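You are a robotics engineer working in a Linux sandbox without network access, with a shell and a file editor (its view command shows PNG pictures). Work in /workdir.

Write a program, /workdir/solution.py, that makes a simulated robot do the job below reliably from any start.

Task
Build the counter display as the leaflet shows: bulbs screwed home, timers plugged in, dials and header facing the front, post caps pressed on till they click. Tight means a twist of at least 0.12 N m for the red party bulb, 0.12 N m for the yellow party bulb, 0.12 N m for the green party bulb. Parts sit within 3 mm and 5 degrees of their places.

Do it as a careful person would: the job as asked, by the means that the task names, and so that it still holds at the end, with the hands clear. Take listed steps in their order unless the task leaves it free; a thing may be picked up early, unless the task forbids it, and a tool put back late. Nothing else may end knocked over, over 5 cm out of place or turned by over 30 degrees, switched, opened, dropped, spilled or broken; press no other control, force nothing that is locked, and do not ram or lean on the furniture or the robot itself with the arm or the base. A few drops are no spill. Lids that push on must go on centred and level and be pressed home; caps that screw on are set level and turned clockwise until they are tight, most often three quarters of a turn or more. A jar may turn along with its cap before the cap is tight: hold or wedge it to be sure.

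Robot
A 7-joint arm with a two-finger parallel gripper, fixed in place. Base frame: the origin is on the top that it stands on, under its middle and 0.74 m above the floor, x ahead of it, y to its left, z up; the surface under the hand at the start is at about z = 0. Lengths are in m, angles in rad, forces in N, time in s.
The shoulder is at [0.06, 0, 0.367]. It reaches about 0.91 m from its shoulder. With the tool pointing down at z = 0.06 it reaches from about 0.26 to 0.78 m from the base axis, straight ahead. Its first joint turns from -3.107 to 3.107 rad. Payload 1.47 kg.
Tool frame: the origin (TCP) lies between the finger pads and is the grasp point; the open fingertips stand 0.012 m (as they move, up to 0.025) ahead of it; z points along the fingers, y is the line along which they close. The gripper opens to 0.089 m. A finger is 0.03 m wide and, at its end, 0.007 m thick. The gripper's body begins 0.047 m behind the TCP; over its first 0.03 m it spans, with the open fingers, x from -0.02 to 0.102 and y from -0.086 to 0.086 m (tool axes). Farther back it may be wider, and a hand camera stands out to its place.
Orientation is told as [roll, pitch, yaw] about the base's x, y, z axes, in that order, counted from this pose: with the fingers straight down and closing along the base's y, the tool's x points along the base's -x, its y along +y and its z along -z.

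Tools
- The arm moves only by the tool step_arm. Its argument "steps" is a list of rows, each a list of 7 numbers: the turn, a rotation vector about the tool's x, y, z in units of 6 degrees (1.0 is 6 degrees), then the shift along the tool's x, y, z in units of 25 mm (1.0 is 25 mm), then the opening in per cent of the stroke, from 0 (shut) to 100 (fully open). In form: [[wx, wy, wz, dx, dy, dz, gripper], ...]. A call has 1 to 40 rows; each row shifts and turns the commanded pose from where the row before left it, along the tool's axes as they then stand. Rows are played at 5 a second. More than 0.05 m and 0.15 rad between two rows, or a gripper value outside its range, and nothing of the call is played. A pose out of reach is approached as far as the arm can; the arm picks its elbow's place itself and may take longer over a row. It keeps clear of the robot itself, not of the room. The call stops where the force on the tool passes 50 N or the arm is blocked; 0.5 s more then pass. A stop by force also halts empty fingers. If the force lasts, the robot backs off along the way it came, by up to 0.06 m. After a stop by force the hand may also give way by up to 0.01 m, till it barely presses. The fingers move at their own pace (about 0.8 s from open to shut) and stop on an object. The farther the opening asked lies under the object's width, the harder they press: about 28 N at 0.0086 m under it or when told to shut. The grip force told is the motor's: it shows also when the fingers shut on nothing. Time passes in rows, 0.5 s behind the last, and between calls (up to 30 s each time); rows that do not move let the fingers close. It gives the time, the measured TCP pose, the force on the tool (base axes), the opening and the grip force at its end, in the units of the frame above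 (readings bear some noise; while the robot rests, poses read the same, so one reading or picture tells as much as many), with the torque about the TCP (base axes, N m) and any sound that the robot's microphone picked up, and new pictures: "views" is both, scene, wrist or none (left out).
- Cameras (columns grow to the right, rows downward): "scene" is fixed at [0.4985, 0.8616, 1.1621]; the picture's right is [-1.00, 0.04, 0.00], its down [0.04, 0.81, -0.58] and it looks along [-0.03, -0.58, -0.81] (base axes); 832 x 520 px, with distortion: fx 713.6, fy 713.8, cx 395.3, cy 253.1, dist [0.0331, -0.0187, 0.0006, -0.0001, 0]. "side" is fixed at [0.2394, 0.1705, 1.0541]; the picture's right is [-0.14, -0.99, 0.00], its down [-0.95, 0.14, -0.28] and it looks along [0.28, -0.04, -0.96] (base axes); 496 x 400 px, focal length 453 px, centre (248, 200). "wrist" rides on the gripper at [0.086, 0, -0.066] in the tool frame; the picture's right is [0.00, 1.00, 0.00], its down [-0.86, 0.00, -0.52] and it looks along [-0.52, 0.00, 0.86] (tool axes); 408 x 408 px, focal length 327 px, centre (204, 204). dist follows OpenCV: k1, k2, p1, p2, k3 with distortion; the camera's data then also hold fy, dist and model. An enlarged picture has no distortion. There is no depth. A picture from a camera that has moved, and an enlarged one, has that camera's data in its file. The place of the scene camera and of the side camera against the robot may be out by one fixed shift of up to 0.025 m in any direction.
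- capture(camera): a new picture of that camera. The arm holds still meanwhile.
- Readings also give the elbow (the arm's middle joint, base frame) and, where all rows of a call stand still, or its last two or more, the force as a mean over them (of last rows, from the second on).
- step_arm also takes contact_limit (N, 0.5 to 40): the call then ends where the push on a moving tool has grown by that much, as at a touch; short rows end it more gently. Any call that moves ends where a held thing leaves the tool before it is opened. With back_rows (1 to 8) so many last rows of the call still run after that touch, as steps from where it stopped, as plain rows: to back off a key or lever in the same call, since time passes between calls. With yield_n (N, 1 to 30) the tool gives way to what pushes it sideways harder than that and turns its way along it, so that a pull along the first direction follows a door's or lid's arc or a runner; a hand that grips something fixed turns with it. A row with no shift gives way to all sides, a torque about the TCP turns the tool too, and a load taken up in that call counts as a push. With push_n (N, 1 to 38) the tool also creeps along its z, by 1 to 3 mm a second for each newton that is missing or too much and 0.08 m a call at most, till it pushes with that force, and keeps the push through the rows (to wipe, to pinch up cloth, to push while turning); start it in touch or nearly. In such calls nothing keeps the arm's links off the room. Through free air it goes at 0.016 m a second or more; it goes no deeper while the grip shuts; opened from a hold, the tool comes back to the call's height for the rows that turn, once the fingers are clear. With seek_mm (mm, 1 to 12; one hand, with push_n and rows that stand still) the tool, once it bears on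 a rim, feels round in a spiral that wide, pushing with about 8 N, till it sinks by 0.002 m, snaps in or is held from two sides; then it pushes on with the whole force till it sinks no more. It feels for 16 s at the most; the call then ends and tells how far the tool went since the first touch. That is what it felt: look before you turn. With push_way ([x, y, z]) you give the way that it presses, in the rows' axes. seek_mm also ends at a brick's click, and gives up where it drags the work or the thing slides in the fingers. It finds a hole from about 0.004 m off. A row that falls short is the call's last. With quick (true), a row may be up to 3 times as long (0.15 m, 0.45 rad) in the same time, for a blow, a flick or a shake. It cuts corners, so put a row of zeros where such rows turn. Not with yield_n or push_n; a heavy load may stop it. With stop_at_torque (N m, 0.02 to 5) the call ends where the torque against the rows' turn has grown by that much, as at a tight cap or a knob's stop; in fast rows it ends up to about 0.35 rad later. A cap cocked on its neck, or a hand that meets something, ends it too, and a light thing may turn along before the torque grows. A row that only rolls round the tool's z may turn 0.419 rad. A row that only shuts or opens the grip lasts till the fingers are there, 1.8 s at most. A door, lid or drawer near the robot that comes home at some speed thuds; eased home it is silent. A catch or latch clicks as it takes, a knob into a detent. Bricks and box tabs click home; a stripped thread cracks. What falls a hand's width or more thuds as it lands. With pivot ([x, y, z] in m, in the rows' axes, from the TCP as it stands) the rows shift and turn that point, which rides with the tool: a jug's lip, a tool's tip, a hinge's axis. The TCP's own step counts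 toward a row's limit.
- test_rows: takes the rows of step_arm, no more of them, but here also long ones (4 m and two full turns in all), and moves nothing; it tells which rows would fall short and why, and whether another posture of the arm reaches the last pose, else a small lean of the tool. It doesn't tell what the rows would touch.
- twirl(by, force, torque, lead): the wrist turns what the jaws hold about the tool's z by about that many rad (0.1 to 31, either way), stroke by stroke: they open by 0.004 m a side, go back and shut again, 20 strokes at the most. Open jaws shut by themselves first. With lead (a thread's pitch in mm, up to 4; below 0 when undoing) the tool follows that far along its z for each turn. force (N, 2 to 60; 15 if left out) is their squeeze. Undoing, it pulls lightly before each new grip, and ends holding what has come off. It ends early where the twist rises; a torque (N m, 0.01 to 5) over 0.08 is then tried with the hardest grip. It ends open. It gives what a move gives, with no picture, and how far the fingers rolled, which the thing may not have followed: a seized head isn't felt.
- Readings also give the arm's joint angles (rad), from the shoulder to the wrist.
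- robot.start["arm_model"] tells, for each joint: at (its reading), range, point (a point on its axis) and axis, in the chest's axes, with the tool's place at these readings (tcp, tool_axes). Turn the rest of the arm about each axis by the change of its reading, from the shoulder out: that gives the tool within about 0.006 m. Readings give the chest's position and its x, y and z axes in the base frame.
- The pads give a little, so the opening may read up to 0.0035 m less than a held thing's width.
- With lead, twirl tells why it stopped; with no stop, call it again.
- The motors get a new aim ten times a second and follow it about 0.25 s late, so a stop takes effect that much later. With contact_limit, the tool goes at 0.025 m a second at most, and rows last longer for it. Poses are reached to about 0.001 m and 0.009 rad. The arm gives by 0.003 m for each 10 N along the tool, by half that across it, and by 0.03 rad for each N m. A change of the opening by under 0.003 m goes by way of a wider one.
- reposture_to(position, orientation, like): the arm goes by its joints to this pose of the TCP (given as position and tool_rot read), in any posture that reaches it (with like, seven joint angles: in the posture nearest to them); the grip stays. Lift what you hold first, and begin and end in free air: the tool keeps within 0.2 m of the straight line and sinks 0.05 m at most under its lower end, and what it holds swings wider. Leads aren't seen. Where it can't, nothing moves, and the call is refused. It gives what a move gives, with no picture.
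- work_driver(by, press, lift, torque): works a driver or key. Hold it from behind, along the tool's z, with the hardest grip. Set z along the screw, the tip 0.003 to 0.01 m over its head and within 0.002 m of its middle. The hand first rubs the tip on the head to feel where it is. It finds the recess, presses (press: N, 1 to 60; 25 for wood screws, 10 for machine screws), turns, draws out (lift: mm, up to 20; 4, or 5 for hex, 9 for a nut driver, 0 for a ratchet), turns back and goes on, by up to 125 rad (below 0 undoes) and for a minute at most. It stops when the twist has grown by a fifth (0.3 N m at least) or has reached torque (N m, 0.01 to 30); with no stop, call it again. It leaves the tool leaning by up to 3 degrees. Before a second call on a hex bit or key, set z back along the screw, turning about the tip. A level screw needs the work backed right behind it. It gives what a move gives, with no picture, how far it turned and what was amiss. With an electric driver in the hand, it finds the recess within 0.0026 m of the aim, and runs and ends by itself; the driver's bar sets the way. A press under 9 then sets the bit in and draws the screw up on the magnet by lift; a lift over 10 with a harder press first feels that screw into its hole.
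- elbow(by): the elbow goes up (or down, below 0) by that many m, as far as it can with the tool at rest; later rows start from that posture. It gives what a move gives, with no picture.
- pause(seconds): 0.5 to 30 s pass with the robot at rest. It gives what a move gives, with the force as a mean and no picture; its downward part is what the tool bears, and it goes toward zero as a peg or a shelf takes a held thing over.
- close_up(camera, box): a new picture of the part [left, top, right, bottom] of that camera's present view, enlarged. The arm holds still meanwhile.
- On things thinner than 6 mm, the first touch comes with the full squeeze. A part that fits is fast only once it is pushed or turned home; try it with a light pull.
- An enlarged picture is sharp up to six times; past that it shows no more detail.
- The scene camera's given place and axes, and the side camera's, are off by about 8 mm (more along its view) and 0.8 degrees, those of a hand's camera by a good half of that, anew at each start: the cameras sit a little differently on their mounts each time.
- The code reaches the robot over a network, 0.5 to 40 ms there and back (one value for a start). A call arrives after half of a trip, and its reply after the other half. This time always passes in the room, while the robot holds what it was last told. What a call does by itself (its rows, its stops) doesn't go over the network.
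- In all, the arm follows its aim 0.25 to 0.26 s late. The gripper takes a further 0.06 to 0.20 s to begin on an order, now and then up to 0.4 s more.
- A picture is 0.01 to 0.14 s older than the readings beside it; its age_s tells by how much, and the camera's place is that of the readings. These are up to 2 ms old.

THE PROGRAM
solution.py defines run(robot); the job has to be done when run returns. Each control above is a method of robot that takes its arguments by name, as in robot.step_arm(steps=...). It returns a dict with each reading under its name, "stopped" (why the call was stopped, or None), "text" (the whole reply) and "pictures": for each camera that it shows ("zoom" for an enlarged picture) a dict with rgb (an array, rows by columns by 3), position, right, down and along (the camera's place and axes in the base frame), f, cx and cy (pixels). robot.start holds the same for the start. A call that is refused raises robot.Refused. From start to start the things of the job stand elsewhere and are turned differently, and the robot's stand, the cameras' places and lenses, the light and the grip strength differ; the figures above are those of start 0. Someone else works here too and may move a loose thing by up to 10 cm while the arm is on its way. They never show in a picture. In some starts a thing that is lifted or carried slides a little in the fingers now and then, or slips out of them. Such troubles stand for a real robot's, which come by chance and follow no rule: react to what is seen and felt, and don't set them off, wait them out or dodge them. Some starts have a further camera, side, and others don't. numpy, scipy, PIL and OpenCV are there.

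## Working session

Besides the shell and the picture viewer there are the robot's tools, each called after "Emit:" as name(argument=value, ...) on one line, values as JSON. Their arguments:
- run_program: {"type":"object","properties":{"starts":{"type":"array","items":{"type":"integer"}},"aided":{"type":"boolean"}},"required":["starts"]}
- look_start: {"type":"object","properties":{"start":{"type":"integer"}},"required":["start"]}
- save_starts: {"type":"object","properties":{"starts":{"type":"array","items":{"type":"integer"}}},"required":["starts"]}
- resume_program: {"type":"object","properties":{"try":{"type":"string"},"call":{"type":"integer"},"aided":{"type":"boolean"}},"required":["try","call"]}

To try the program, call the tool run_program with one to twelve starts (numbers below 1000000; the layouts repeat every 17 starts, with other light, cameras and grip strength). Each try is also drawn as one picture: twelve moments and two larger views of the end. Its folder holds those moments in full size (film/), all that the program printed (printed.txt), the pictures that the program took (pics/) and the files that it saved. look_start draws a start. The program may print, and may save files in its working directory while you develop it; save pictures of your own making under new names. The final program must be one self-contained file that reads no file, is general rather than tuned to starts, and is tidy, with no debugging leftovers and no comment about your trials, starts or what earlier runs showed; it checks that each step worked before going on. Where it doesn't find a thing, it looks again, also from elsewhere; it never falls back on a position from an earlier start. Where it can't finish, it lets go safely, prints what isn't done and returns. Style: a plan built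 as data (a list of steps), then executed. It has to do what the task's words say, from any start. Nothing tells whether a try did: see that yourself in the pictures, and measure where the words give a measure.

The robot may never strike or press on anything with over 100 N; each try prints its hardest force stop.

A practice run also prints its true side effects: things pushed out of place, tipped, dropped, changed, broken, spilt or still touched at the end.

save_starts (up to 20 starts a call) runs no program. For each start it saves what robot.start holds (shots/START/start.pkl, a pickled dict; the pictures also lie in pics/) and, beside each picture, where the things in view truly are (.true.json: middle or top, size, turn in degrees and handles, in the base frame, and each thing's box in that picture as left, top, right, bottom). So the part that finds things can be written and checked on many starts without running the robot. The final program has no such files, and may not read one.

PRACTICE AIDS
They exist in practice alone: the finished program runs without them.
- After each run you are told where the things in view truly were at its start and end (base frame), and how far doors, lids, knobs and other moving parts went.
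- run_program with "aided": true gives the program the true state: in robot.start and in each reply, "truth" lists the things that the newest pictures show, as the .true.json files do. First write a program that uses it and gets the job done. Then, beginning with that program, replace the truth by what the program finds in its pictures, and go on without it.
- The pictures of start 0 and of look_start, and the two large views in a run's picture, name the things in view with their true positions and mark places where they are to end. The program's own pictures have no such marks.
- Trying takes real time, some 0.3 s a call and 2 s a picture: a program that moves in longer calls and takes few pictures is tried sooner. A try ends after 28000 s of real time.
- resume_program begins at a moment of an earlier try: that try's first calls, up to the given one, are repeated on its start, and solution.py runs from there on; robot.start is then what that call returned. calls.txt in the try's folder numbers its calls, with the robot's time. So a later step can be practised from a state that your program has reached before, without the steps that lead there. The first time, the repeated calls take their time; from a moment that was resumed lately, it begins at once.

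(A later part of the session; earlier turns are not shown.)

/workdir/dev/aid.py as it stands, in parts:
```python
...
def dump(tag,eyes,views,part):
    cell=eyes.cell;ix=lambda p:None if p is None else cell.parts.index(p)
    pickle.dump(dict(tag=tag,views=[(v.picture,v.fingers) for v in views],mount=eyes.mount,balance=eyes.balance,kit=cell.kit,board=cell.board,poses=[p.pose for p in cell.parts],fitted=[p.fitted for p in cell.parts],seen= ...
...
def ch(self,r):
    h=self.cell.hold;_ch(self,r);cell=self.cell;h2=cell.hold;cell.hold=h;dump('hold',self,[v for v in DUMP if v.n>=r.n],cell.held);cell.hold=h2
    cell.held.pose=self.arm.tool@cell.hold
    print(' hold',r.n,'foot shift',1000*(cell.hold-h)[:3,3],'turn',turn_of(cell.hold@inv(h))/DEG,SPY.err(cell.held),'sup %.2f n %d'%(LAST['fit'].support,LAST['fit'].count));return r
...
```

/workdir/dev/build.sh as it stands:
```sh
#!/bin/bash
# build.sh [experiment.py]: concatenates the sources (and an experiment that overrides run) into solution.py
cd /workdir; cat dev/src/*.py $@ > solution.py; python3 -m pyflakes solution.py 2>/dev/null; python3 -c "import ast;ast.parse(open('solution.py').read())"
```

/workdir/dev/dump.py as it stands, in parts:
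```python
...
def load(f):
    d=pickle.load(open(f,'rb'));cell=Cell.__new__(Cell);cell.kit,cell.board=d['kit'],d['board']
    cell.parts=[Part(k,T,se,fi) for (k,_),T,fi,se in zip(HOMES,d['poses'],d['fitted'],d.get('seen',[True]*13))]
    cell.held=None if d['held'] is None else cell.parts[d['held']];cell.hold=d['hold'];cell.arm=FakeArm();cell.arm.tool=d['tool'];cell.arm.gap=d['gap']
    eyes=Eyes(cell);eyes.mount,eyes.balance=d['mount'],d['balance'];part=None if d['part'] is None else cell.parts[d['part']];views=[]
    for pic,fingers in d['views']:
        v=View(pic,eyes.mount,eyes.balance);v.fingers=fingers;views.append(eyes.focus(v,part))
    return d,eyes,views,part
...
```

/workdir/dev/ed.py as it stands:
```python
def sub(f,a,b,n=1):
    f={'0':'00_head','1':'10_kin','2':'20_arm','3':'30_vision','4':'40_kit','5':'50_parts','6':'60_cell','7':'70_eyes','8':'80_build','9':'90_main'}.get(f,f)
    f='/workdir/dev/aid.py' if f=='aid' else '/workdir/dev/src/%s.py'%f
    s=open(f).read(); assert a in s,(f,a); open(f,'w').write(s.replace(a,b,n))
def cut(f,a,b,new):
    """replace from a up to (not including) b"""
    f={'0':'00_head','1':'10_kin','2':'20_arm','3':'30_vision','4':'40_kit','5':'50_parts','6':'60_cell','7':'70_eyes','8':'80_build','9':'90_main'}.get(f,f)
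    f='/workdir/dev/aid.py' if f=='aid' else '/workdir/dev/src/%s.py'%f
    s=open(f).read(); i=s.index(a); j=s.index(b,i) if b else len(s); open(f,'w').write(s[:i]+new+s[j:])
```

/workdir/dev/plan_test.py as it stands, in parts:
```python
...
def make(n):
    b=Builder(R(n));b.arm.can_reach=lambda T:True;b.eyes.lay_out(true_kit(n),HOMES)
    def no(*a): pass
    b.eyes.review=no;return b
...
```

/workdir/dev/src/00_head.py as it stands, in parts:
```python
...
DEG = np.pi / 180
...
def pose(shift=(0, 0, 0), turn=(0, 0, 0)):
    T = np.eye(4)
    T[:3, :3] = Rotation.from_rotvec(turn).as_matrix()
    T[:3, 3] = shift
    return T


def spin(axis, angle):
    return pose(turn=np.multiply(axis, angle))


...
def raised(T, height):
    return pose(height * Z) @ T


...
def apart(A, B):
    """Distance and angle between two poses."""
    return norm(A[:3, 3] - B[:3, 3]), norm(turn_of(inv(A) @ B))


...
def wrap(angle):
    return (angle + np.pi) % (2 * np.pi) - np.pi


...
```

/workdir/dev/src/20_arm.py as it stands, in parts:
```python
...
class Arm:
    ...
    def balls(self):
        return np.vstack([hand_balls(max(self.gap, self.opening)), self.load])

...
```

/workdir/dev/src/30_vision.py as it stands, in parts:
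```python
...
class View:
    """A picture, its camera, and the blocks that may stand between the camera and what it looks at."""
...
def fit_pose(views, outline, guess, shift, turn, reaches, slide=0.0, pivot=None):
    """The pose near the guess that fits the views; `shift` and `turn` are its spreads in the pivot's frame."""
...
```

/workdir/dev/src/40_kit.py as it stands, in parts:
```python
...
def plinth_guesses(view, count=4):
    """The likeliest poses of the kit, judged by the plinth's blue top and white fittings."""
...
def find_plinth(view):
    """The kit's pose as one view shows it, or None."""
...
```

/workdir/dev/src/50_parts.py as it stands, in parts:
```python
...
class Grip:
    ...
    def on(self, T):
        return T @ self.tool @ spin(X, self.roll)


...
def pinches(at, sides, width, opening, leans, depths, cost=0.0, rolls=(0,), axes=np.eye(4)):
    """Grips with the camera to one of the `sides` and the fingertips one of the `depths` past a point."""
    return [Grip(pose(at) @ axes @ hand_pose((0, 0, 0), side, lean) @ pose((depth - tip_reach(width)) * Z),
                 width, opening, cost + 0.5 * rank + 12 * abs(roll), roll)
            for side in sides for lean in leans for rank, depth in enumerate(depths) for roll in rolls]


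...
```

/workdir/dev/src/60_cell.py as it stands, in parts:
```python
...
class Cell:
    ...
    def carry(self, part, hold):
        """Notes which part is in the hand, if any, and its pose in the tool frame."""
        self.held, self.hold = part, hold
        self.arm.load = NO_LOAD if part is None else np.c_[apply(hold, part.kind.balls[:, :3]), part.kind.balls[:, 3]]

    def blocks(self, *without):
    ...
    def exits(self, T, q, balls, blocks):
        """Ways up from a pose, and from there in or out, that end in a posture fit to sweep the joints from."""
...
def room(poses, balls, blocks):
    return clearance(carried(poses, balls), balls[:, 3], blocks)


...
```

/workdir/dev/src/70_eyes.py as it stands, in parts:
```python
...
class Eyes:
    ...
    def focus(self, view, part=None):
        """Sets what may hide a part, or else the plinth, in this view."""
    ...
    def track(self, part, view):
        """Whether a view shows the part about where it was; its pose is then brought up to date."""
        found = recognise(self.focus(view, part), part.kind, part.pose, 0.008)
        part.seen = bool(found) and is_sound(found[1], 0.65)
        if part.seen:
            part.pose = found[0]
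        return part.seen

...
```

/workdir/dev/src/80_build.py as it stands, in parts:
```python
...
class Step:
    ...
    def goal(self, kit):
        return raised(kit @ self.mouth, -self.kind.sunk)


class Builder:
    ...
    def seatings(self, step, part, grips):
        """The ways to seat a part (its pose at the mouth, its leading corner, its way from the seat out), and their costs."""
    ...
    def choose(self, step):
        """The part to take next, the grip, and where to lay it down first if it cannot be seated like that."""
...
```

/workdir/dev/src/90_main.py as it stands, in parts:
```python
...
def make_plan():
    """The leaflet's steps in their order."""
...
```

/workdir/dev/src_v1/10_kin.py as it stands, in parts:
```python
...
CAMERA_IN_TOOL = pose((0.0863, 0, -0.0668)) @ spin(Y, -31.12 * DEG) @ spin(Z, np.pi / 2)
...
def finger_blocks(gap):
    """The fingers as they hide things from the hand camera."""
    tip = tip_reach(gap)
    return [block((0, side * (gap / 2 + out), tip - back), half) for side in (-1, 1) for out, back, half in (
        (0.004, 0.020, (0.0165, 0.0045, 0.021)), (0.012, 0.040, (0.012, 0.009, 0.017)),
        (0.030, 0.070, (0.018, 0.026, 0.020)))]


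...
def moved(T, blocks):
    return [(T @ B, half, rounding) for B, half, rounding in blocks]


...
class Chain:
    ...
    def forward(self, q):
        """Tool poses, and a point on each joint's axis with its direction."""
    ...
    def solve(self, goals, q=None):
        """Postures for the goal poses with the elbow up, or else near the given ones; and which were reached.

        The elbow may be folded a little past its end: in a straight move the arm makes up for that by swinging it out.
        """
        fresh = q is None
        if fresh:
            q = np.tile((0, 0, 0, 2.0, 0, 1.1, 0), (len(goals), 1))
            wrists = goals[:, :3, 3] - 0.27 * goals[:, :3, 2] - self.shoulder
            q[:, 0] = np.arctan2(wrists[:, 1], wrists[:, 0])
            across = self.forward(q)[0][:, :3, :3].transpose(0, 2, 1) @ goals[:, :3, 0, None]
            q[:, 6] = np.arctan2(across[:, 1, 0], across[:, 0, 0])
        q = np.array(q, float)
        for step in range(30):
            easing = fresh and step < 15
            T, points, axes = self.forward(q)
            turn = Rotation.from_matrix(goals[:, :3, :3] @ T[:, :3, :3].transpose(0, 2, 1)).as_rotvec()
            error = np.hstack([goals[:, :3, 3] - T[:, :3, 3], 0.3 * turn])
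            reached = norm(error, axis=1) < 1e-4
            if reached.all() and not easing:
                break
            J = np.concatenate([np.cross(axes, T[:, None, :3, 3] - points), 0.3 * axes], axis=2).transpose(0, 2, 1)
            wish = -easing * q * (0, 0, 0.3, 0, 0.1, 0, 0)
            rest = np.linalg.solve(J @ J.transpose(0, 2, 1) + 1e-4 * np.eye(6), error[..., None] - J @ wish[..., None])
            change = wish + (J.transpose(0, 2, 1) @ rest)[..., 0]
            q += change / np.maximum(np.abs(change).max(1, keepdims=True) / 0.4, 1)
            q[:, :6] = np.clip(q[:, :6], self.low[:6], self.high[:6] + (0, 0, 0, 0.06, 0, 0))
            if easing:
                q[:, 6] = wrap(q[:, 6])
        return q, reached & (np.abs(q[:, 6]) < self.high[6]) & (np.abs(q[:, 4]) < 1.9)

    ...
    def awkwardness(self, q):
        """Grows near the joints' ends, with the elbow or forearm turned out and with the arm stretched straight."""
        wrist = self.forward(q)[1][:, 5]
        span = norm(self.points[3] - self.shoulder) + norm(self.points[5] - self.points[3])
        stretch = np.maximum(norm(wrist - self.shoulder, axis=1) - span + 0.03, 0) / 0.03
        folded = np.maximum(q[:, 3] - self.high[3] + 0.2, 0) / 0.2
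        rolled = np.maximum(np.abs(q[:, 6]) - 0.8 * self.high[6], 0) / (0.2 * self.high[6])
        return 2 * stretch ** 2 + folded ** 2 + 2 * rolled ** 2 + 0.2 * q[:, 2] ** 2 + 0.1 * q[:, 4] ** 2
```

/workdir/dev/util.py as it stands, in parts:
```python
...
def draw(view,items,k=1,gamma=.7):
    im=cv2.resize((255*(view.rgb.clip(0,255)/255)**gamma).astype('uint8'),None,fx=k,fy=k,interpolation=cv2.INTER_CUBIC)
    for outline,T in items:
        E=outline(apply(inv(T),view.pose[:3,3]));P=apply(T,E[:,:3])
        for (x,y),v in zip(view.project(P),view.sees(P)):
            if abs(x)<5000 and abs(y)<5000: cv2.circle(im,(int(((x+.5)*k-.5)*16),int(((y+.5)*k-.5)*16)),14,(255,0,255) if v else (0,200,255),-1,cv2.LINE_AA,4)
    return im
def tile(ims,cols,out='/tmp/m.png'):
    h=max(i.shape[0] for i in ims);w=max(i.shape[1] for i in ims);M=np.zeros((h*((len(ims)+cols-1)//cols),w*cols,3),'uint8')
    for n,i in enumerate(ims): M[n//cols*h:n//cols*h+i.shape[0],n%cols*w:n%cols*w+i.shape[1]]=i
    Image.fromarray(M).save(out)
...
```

View /tmp/m.png

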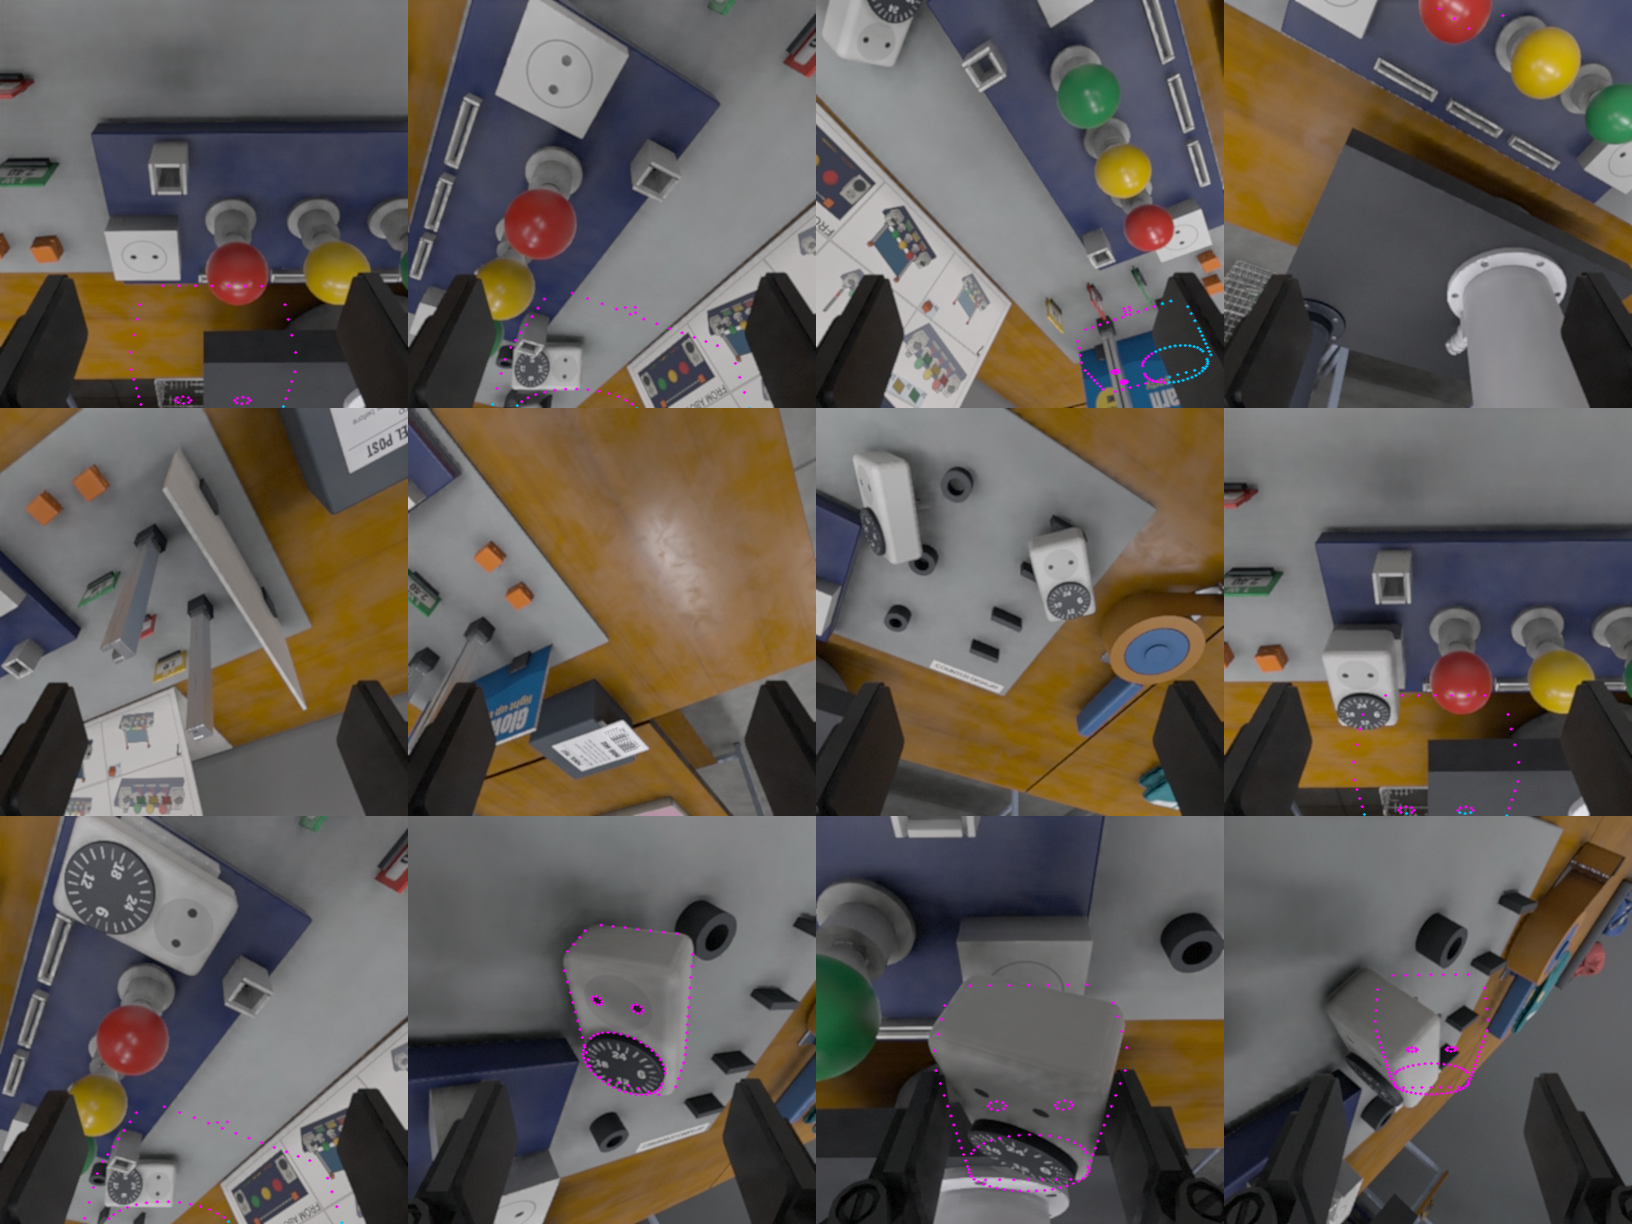

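```bash
cd /workdir && cat dev/plan_test2.py; grep -n -A8 "red ticket call" runs/020_start3/printed.txt | cut -c1-150; sed -n '276,290p' runs/020_start3/calls.txt; grep -A22 "header call" runs/020_start13/printed.txt | cut -c1-150; grep -A12 "header call" runs/020_start3/printed.txt | cut -c1-150
```

```text
from plan_test import *
rng=np.random.default_rng(int(sys.argv[1]))
for n in map(int,sys.argv[2:]):
    b=make(n);plan=make_plan();print('layout',n)
    for step in plan:
        parts=[p for p in b.cell.parts if p.kind is step.kind and not p.fitted]
        if step.kind in TICKETS.values():
            r=b.choose(step);ways,c=b.seatings(step,r[0],[r[1]]);print('  ',step.title[12:],desc(b,r),'way',c.argmin(),'cost %.1f'%c.min())
        elif step.title in('screw in the green bulb','plug in the right timer','press on the right cap'):
            p=parts[0];home=p.place*(1,1,0)
            for stage,rest in step.kind.rests[1:]:
                for _ in range(200):
                    p.pose=pose(home+(*rng.uniform(-.1,.1,2),BOARD_TOP),rng.uniform(0,7)*Z)@rest
                    if b.cell.level(p.place)==BOARD_TOP and room(p.pose[None],p.kind.balls,[k for k in b.cell.blocks(p) if k[0][2,3]>.005])[0]>.003: break
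                print('  ',step.title[-9:],(turn_of(rest)/DEG).round(),(1000*apply(inv(b.cell.kit),p.place)[:2]).round(),*through(b,step)[0],sep=' ; ')
        p=parts[0];p.pose=step.goal(b.cell.kit);p.fitted=True
97:== slot in the red ticket call 276 t=600
98- choose 278 lean 12 seat 12 roll 0 w 3 
99- spot 282 red price ticket True err [-0.3 -0.  -0. ] yaw 1 tilt 0.8/0 sup 0.98 n 57
100-slot in the red ticket: there is no free way
101-slot in the red ticket: there is no free way
102-slot in the red ticket: there is no free way
103-slot in the red ticket: there is no free way
104-slot in the red ticket: there is no free way
105-slot in the red ticket: there is no free way
276 600.2 s capture
277 601.9 s test_rows
278 601.9 s test_rows
279 603.3 s step_arm
280 610.9 s reposture_to
281 612.0 s step_arm
282 612.0 s capture
283 615.5 s step_arm
284 616.4 s step_arm
285 618.8 s step_arm
286 624.1 s reposture_to
287 625.9 s step_arm
288 628.0 s step_arm
289 629.0 s step_arm
290 630.3 s step_arm
== slide in the header call 351 t=757
 choose 353 lean 18 seat 15 roll -9 w 3 
 spot 356 header board True err [-0.1  5.8 -0. ] yaw 0 tilt 0.2/0 sup 0.97 n 63
 choose 358 lean 18 seat 15 roll -9 w 3 
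 spot 362 header board True err [ 0.2  5.7 -0. ] yaw 0 tilt 0.1/0 sup 0.94 n 61
 spot 370 header board True err [ 0.7 -0.   0.4] yaw 0 tilt 2.5/3 sup 0.98 n 87
slide in the header: the part is stuck
 choose 372 lean 17 seat 15 roll 6 w 3 
 spot 376 header board True err [ 0.8 -0.5  0.4] yaw 0 tilt 2.5/3 sup 0.91 n 58
 spot 384 header board True err [0.6 1.5 0.4] yaw 0 tilt 2.5/3 sup 0.87 n 77
slide in the header: the part is stuck
 choose 386 lean 31 seat 30 roll 3 w 3 
 spot 390 header board True err [ -0.5 -42.8   0.2] yaw 0 tilt 3.5/3 sup 0.79 n 45
 choose 392 lean 17 seat 15 roll -3 w 3 
 spot 396 header board True err [ -1.9 -73.8   0.1] yaw 0 tilt 4.6/3 sup 0.88 n 45
 choose 398 lean 16 seat 15 roll 0 w 3 
 spot 402 header board True err [ -1.7 -73.8   0.1] yaw 0 tilt 4.6/3 sup 0.86 n 31
  ~moved 405 step_arm t=862 header board [-393.   90.   74.] -> [-396.   90.  114.] yaw 0.0 0.0 tilt 5 tcp [-392.   15.  170.]
  ~moved 406 step_arm t=868 header board [-396.   90.  114.] -> [-395.   91.  162.] yaw 0.0 0.0 tilt 5 tcp [-391.   15.  218.]
  ~moved 407 reposture_to t=871 header board [-395.   91.  162.] -> [ 69.  66. 368.] yaw 0.0 -90.0 tilt 4 tcp [-11.  65. 418.]
  ~moved 408 step_arm t=872 header board [ 69.  66. 368.] -> [ 71.  65. 319.] yaw -90.0 -89.0 tilt 4 tcp [ -9.  64. 369.]
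  ~moved 410 step_arm t=874 header board [ 71.  65. 319.] -> [ 71.  65. 300.] yaw -90.0 -90.0 tilt 4 tcp [ -9.  65. 351.]
  ~moved 411 step_arm t=876 header board [ 71.  65. 300.] -> [ 72.  67. 285.] yaw -90.0 -90.0 tilt 4 tcp [ -8.  66. 335.]
== slide in the header call 385 t=821
 choose 387 lean 18 seat 15 roll -9 w 3 
 spot 390 header board True err [-0.4  3.8 -0.1] yaw 0 tilt 0.0/0 sup 0.97 n 62
  ~slide 395 reposture_to header board [1.  0.  3.1] tilt 6
  touch 400 foot [ -1.8  64.5 215.1] goal [ -7.5  66.  215.4] F [-0.1 -1.3 -1.2]
  touch 401 foot [ -1.9  65.2 215.7] goal [ -7.5  66.  215.4] F [-0.3 -1.7 -0.4]
 sunk 407 138.2 of 142.0
 confirm 412 True views 1 0.37 err [ 2.3 -0.3  1. ] yaw 0 tilt 0.6/0 true off [-2.5 -0.2 -0. ] sup 1.00 n 40
== press on the left cap call 412 t=882
 choose 414 lean 0 seat 0 roll 0 w 23 
 spot 417 post cap True err [-0.3 -0.1 -0. ] yaw 0 tilt 0.0/0 sup 0.96 n 48
 hold 423 foot shift [-1.8  0.8  1.9] turn [-0.   0.3  0. ] err [-0.1  1.1 -2.2] yaw 0 tilt 0.4/0 sup 0.71 n 42
  ~heard 427 step_arm snap
```

```bash
cd /workdir/dev && python3 - <<'EOF'
from dump import *
ims=[]
for r,n,i in (('020_start13',356,10),('020_start13',362,10),('020_start13',390,10),('020_start13',396,10),('020_start14',336,6),('020_start14',353,6),('020_start14',419,7),('020_start2',580,7)):
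    f=glob.glob('/workdir/runs/%s/d%04d_*%d.pkl'%(r,n,i))[0]
    d,eyes,views,part=load(f)
    ims.append(draw(views[0],[(part.kind.outline,part.pose)]))
tile(ims,4)
EOF
```

```text
Traceback (most recent call last):
  File "<stdin>", line 4, in <module>
IndexError: list index out of range
```

View /tmp/m.png

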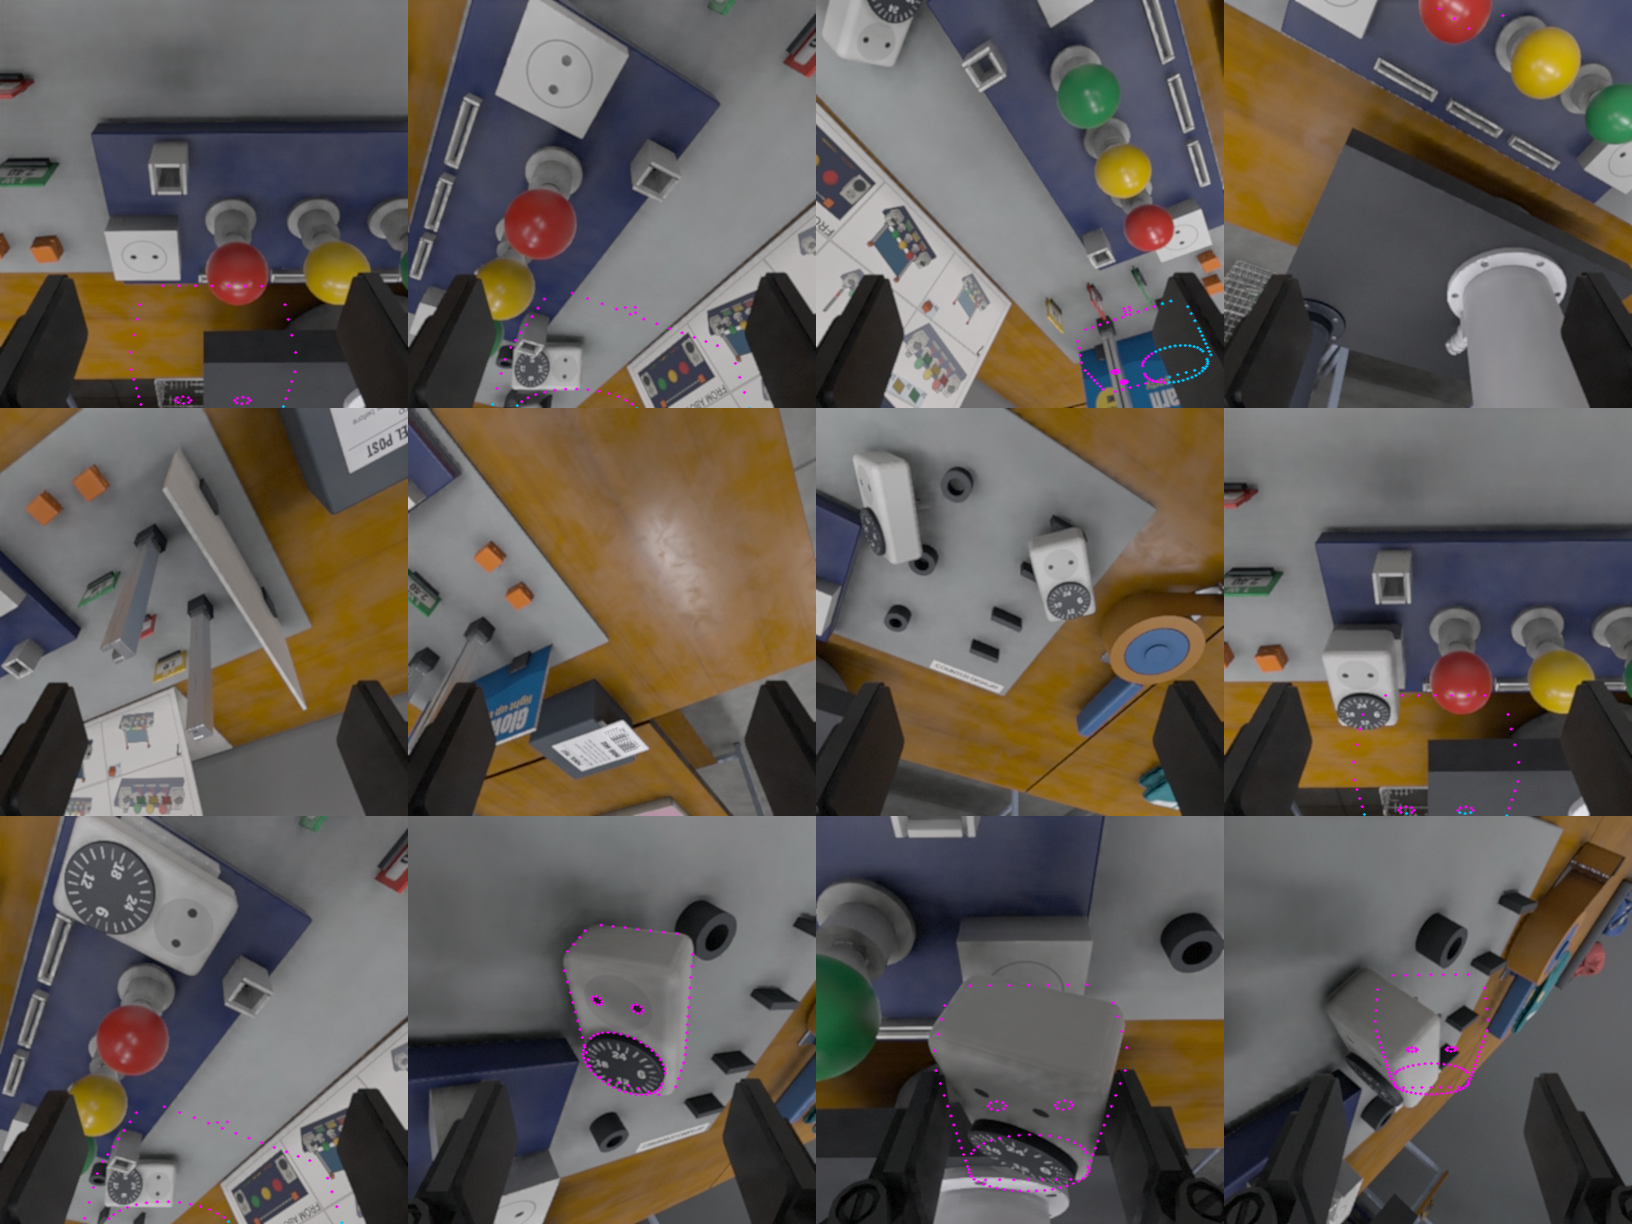

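```bash
cd /workdir/dev && cat > show.py <<'EOF'
"""show.py RUN_START:CALL[:IDX]... : tiles the views of dumps, with the believed outline"""
from dump import *
import os
if os.path.exists('/tmp/m.png'): os.remove('/tmp/m.png')
ims=[]
for a in sys.argv[1:]:
    r,s,n,*i=a.split(':')
    for f in sorted(glob.glob('/workdir/runs/%03d_start%s/d%04d_*%s.pkl'%(int(r),s,int(n),''.join(i))))[:1]:
        d,eyes,views,part=load(f);print(f[-28:])
        for v in views[:2 if 'hold' not in f else 1]: ims.append(draw(v,[(part.kind.outline,part.pose)] if part else []))
tile(ims,min(4,len(ims)))
EOF
python3 show.py 20:13:356 20:13:362 20:13:390 20:13:396 20:14:329 20:14:353 20:14:419 20:2:580
```

```text
020_start13/d0356_spot10.pkl
020_start13/d0362_spot10.pkl
020_start13/d0390_spot10.pkl
020_start13/d0396_spot10.pkl
/020_start14/d0353_hold6.pkl
/020_start14/d0419_hold7.pkl
s/020_start2/d0580_hold7.pkl
```

View /tmp/m.png

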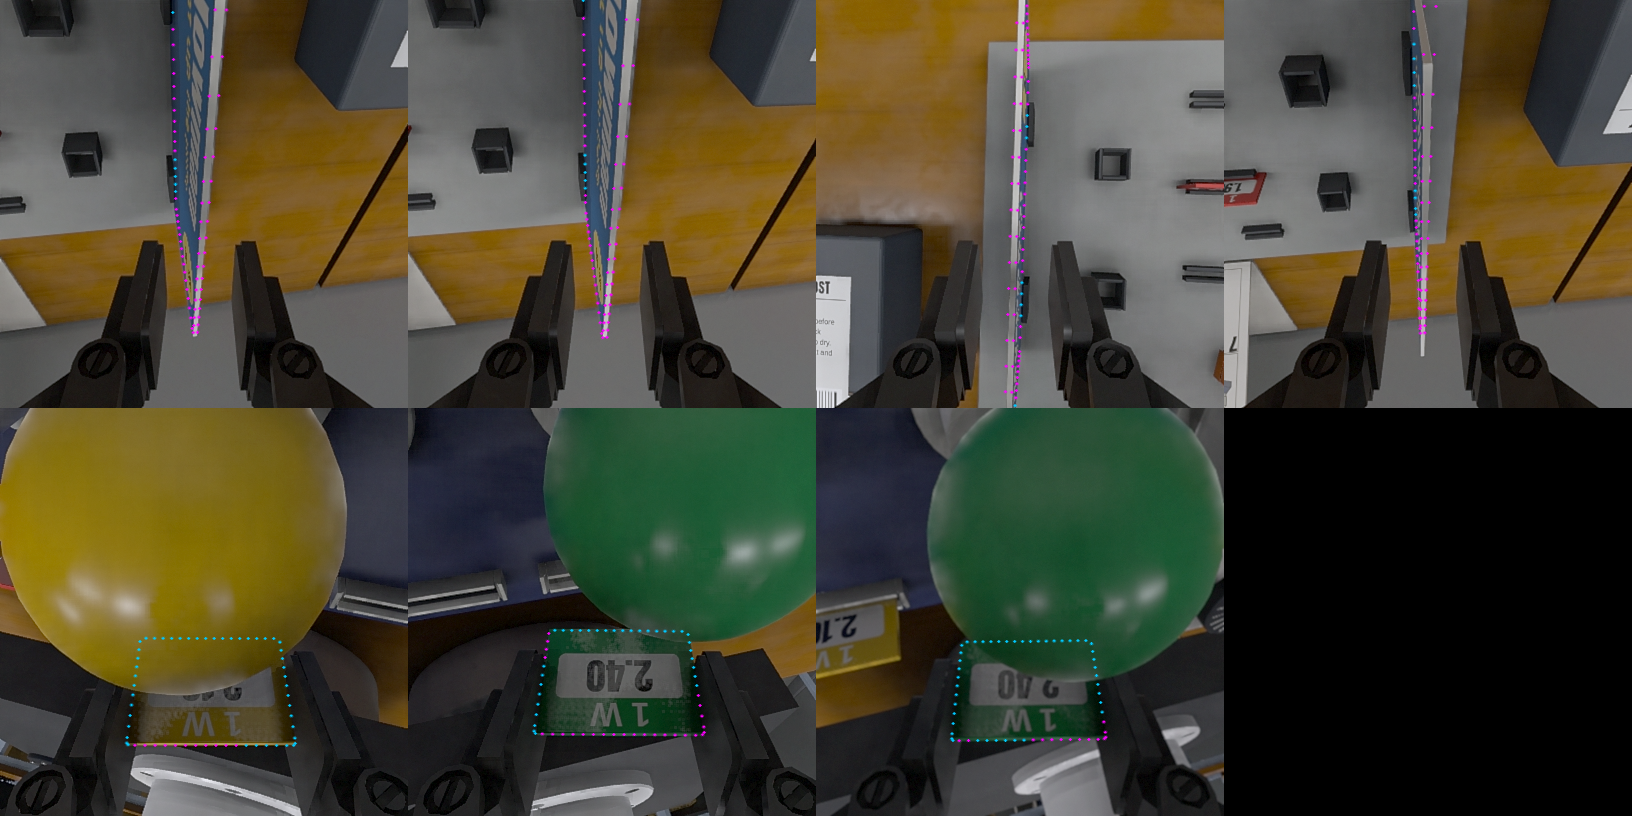

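```bash
cd /workdir/dev && cat plan_test.py; python3 - <<'EOF'
from plan_test import *
b=make(3);plan=make_plan();c=b.cell
for step in plan[:5]:
    p=[p for p in c.parts if p.kind is step.kind and not p.fitted][0];p.pose=step.goal(c.kit);p.fitted=True
step=plan[5];part,grip,_=b.choose(step)
arm=b.arm;arm.tool=raised(grip.on(part.pose),.04);arm.q=c.chain.solve(arm.tool[None])[0][0];arm.gap=.003;arm.opening=0
c.carry(part,inv(grip.tool))
ways,costs=b.seatings(step,part,[grip]);goal=ways[costs.argmin()][2][-1]@grip.tool
q,ok=c.chain.solve(goal[None]);print(arm.q,q,ok,costs)
for T,qq in((arm.tool,arm.q),(goal,q[0])):
    print(room(T[None],arm.balls(),c.blocks()),[(round(e.length,2),e.q.round(2)) for e in c.exits(T,qq,arm.balls(),c.blocks())][:4])
EOF
```

```text
from util import *
class R:
    def __init__(s,n): s.start=pickle.load(open(f'/workdir/shots/{n}/start.pkl','rb'))
def make(n):
    b=Builder(R(n));b.arm.can_reach=lambda T:True;b.eyes.lay_out(true_kit(n),HOMES)
    def no(*a): pass
    b.eyes.review=no;return b
def desc(b,r):
    p,g,s=r;return 'lean %d seat %d w%d d%.0f%s'%(round(tilt_of(g.on(p.pose)@DOWN)/DEG),round(tilt_of(g.tool@DOWN)/DEG),1000*g.width,g.cost*10,'' if s is None else ' STOP %s tilt %d'%((1000*apply(inv(b.cell.kit),s[:3,3])[:2]).round(),tilt_of(s)/DEG))
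def through(b,step,part=None):
    out=[]
    for k in range(4):
        t=time.time()
        try: r=b.choose(step)
        except Trouble as e: out.append('FAIL');break
        out.append(desc(b,r)+' (%.0fs)'%(time.time()-t))
        if r[2] is None: break
        r[0].pose=r[2]
    else: out.append('LOOP')
    return out,r[0] if 'FAIL' not in out else None
if __name__=='__main__':
  for n in map(int,sys.argv[1:]):
    b=make(n);print('layout',n,end=': ')
    for step in make_plan():
        out,p=through(b,step);print(step.title.split()[-1],*out,end=' | ')
        if p: p.pose=step.goal(b.cell.kit);p.fitted=True
        if step.finish=='screw_home':
            globe=apply(raised(step.goal(b.cell.kit),.006),step.kind.anchor);o=azimuth(globe-b.arm.chain.shoulder)
            T=np.array([hand_pose(globe,o+s) for s in (1.5,0,-1.5,-2)]);q,ok=b.arm.chain.solve(T)
            print('screw',ok.all(),'%.0f'%(1000*room(T,hand_balls(.056),b.cell.blocks(p)).min()),len(b.cell.exits(raised(T[0],.06),q[0],hand_balls(.056),b.cell.blocks())),end=' | ')
    print()
[ 1.16  0.85 -0.06  1.52 -0.17  0.7  -1.9 ] [[ 1.64  0.21 -0.46  2.69 -0.6  -0.03 -1.31]] [ True] [[ inf 0.36 3.54  inf]]
[0.02] [(0.11, array([ 1.18,  0.58, -0.07,  1.84, -0.19,  0.65, -1.88])), (0.1, array([ 1.16,  0.68, -0.05,  1.51, -0.16,  0.88, -1.93])), (0.16, array([ 1.17,  0.49, -0.07,  1.82, -0.18,  0.76, -1.9 ])), (0.24, array([ 1.2 ,  0.26, -0.08,  2.17, -0.23,  0.65, -1.85]))]
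[0.03] [(0.05, array([ 1.56, -0.  , -0.35,  2.71, -0.49,  0.17, -1.44])), (0.11, array([ 1.58,  0.16, -0.33,  2.52, -0.22,  0.2 , -1.64])), (0.11, array([ 1.53, -0.19, -0.38,  2.89, -0.76,  0.19, -1.25])), (0.1, array([ 1.54, -0.18, -0.3 ,  2.69, -0.4 ,  0.36, -1.53]))]
```

```bash
cd /workdir/dev && python3 - <<'EOF'
from plan_test import *
import dump
b=make(3);plan=make_plan();c=b.cell
d,eyes,views,part=dump.load('/workdir/runs/020_start3/d0282_spot5.pkl')
c.kit,c.board,c.parts=eyes.cell.kit,eyes.cell.board,eyes.cell.parts
b.eyes.track(part,views[0])
step=plan[5]
grip=min(step.kind.grips,key=lambda g:apart(g.on(part.pose)@pose(-.06*Z),d['tool'])[0]+apart(g.on(part.pose),d['tool'])[1])
arm=b.arm;arm.tool=raised(grip.on(part.pose),.04);arm.q=c.chain.solve(arm.tool[None])[0][0];arm.gap=.003;arm.opening=0
c.carry(part,inv(grip.tool))
ways,costs=b.seatings(step,part,[grip]);goal=ways[costs.argmin()][2][-1]@grip.tool
q,ok=c.chain.solve(goal[None]);print(arm.q,q,ok,costs)
for T,qq in ((arm.tool,arm.q),(goal,q[0])):
    print(room(T[None],arm.balls(),c.blocks()),[(round(e.length,2),e.q.round(2)) for e in c.exits(T,qq,arm.balls(),c.blocks())][:4])
for w in ways:
    T=np.array([x@grip.tool for x in w[2]]);q,ok=c.chain.solve(T);print(q,ok,norm(c.chain.forward(q)[0][:,:3,3]-T[:,:3,3],axis=1))
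print(c.chain.low,c.chain.high)
EOF
```

```text
[0.99 0.8  0.06 1.65 0.15 0.53 2.47] [[ 1.38  0.21 -0.03  2.53  2.01  0.11  0.93]] [False] [[0.67 0.62 3.39 3.38]]
[0.03] [(0, array([0.99, 0.8 , 0.06, 1.65, 0.15, 0.53, 2.47])), (0.05, array([0.99, 0.7 , 0.06, 1.66, 0.14, 0.62, 2.48])), (0.11, array([0.97, 0.53, 0.08, 1.95, 0.17, 0.49, 2.45])), (0.1, array([0.99, 0.61, 0.05, 1.65, 0.14, 0.72, 2.5 ]))]
[0.03] [(0.05, array([1.3 , 0.01, 0.08, 2.68, 1.42, 0.09, 1.55])), (0.11, array([1.29, 0.15, 0.05, 2.51, 1.2 , 0.1 , 1.74])), (0.11, array([ 1.32, -0.17,  0.1 ,  2.85,  1.55,  0.08,  1.45])), (0.1, array([ 1.21, -0.21,  0.09,  2.77,  0.8 ,  0.19,  2.11]))]
[[ 1.03  0.35  0.21  2.61  0.2  -0.01  2.6 ]
 [ 1.26  0.35 -0.01  2.4  -0.02  0.42  2.85]
 [ 1.26  0.27 -0.    2.41 -0.02  0.5   2.85]] [ True  True  True] [0. 0. 0.]
[[ 1.03  0.35  0.21  2.61  0.2  -0.01  2.6 ]
 [ 0.55  0.44  0.57  2.78  0.01 -0.42  2.59]
 [ 1.38  0.21 -0.03  2.53  2.01  0.11  0.93]] [ True  True False] [0. 0. 0.]
[[ 1.29  0.44 -0.02  2.26 -0.09  0.64 -0.22]
 [ 1.23  0.31  0.01  2.51  0.03  0.29 -0.36]
 [ 1.24  0.21  0.    2.52  0.03  0.38 -0.35]] [ True  True  True] [0. 0. 0.]
[[ 1.29  0.44 -0.02  2.26 -0.09  0.64 -0.22]
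 [ 1.33  0.59 -0.02  1.97 -0.12  1.03 -0.18]
 [ 1.33  0.52 -0.02  1.97 -0.12  1.09 -0.18]] [ True  True  True] [0. 0. 0.]
[-3.05 -2.02 -3.05 -0.05 -3.05 -1.66 -3.05] [3.05 2.06 3.05 3.16 3.05 3.11 3.05]
```

```bash
cd /workdir/dev && python3 - <<'EOF'
from ed import *
sub('1',"""            if easing:
                q[:, 6] = wrap(q[:, 6])
        return q, reached & (np.abs(q[:, 6]) < self.high[6]) & (np.abs(q[:, 4]) < 1.9)""","""            if fresh:
                q[:, 4] = np.clip(q[:, 4], -1.5, 1.5)
            if easing:
                q[:, 6] = wrap(q[:, 6])
        return q, reached & (np.abs(q[:, 6]) < self.high[6])""")
sub('1',"""        return 2 * stretch ** 2 + folded ** 2 + 2 * rolled ** 2 + 0.2 * q[:, 2] ** 2 + 0.1 * q[:, 4] ** 2""",
"""        straight = np.maximum(0.25 - np.abs(q[:, 5]), 0) / 0.25
        return 2 * stretch ** 2 + folded ** 2 + 2 * rolled ** 2 + straight ** 2 + 0.2 * q[:, 2] ** 2 + 0.1 * q[:, 4] ** 2""")
sub('1',"with the elbow or forearm turned out and with the arm stretched straight","with the elbow or forearm turned out and with the arm or the wrist straight")
EOF
bash build.sh; python3 - <<'EOF'
from plan_test import *
b=make(3);c=b.cell;ch=c.chain;p=c.parts[10];print(p.pose[:3,3])
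span=norm(ch.points[3]-ch.shoulder)+norm(ch.points[5]-ch.points[3]);print(span,ch.points)
for side in (0,np.pi):
 for lean in (0,15,-15,30,-30,42,-42):
  row=[]
  for x in (0,-.015,-.04):
   for roll in (0,3,6,9):
    g=pinches((x,0,.122),[side],.003,.026,[lean*DEG],(.0245,))[0]
    best=9
    for s in (1,-1):
        T=p.pose@spin(X,s*min(roll,2.5)*DEG)@g.tool
        for s2 in (1,-1):
            TT=T@spin(X,s2*max(roll-2.5,0)*DEG);TT=np.array([TT,raised(TT,.04),TT@pose(-.06*Z)]);q,ok=ch.solve(TT)
            if ok.all(): best=min(best,(norm(ch.forward(q)[1][:,5]-ch.shoulder,axis=1)-span).max())
    row.append('%4d'%(1000*best) if best<9 else '   .')
   row.append('|')
  print('%3d %3d'%(side/DEG,lean),*row)
EOF
```

```text
[0.35 0.72 0.01]
0.6488013209461564 [[ 0.06  0.    0.37]
 [ 0.06  0.    0.37]
 [ 0.06 -0.05  0.66]
 [ 0.05 -0.    0.66]
 [ 0.04  0.35  0.61]
 [ 0.04  0.35  0.61]
 [ 0.04  0.42  0.52]]
  0   0    .    .    .    . |    .    .    .    . |    .    .    .   -8 |
  0  15    .    .   -3  -15 |    .    .   -8  -19 |    .   -2  -14  -26 |
  0 -15    .    .    .    . |    .    .    .    . |    .    .    .    . |
  0  30    .   -5  -16  -27 |    .   -8  -19  -30 |    .  -13  -24  -35 |
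  0 -30    .    .    .    . |    .    .    .    . |    .    .    .    . |
  0  42    .   -9  -20  -30 |    .  -12  -22  -32 |   -1  -15  -26  -36 |
  0 -42    .    .    .    . |    .    .    .    . |    .    .    .    . |
180   0    .    .    .    . |    .    .    .    . |    .    .    .   -8 |
180  15    .    .    .    . |    .    .    .    . |    .    .    .    . |
180 -15    .    .   -3  -15 |    .    .   -8  -19 |    .   -3  -15  -26 |
180  30    .    .    .    . |    .    .    .    . |    .    .    .    . |
180 -30    .   -5  -16  -27 |    .   -8  -20  -30 |    .  -13  -24  -35 |
180  42    .    .    .    . |    .    .    .    . |    .    .    .    . |
180 -42    .   -9  -20  -30 |    .  -12  -22  -32 |   -1  -15  -26  -36 |
```

```bash
cd /workdir/dev && sed -n '578,592p' ../runs/020_start2/calls.txt; ls ../runs/020_start2/pics | tail -24 | tr '\n' ' '; cat ../runs/020_start2/pics/$(ls ../runs/020_start2/pics | grep json | tail -1) | head -c 600
```

```text
578 1540.7 s reposture_to
579 1541.6 s step_arm
580 1541.7 s capture
581 1545.8 s step_arm
582 1547.9 s reposture_to
583 1547.9 s capture
584 1557.8 s reposture_to
585 1557.8 s capture
586 1568.8 s reposture_to
587 1568.8 s capture
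588 1577.4 s reposture_to
589 1578.3 s step_arm
590 1578.3 s capture
591 1582.7 s step_arm
592 1584.2 s reposture_to
636_wrist.json 636_wrist.png 639_wrist.json 639_wrist.png 642_wrist.json 642_wrist.png 644_wrist.json 644_wrist.png 647_wrist.json 647_wrist.png 650_wrist.json 650_wrist.png 652_wrist.json 652_wrist.png 654_wrist.json 654_wrist.png 657_wrist.json 657_wrist.png 660_wrist.json 660_wrist.png 662_wrist.json 662_wrist.png 664_wrist.json 664_wrist.png {"position": [0.1971, 0.0193, 0.4334], "right": [-0.869, 0.495, 0.0011], "down": [0.462, 0.8103, 0.3606], "along": [0.1776, 0.3138, -0.9327], "f": 327.1, "cx": 204.0, "cy": 204.0, "age_s": 0.035}
```

```bash
cd /workdir/dev && python3 - <<'EOF'
from dump import *
d,eyes,views,part=load('/workdir/runs/020_start2/d0600_hold7.pkl');ims=[]
for f in sorted(glob.glob('/workdir/runs/020_start2/pics/*_wrist.json'))[-8:]:
    p=json.load(open(f));p['rgb']=np.array(Image.open(f[:-4]+'png').convert('RGB'))
    v=View(p,eyes.mount,eyes.balance);v.fingers=moved(v.given@inv(CAMERA_IN_TOOL),finger_blocks(.05));eyes.focus(v)
    g=plinth_guesses(v)
    T,r=fit_pose([v],plinth_outline,eyes.cell.kit,(.01,.01,1e-6),(1e-6,1e-6,.05),(.005,.003,.002,.001,.0006),.02)
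    print(f[-14:],[(round(1000*apart(x,eyes.cell.kit)[0]),round(apart(x,eyes.cell.kit)[1]/DEG)) for x in g],find_plinth(v) is not None,apart(T,eyes.cell.kit),r.support,r.count)
    ims.append(draw(v,[(plinth_outline,T)]))
tile(ims[-4:],4)
EOF
```

```text
647_wrist.json [(89, 146), (89, 122), (89, 6), (89, 34)] False (np.float64(8.271806125530277e-25), np.float64(2.254061411369243e-19)) 0.0 0
650_wrist.json [(11, 2), (127, 178), (139, 178), (119, 178)] False (np.float64(0.0006661434756380507), np.float64(0.0001466801518470166)) 0.9322033898305084 55
652_wrist.json [(8, 2), (126, 178), (13, 178), (53, 178)] False (np.float64(0.0001483694859494409), np.float64(0.0013011075290667946)) 0.797752808988764 71
654_wrist.json [(13, 2), (118, 178), (59, 2), (51, 178)] False (np.float64(0.00015499621699182218), np.float64(0.0005412962282336611)) 0.8541666666666666 82
657_wrist.json [(104, 78), (104, 54), (104, 126), (104, 98)] False (np.float64(8.271806125530277e-25), np.float64(2.254061411369243e-19)) 0.0 0
660_wrist.json [(11, 2), (119, 178), (139, 178), (119, 178)] False (np.float64(0.0005791673862160957), np.float64(0.00033129419751855375)) 0.9333333333333333 56
662_wrist.json [(8, 2), (118, 178), (13, 178), (65, 178)] False (np.float64(0.0004880511673840047), np.float64(0.0010172654143823909)) 0.84375 81
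664_wrist.json [(13, 2), (118, 178), (59, 2), (51, 178)] False (np.float64(0.000338356879262117), np.float64(0.0008278878449015584)) 0.8241758241758241 75
```

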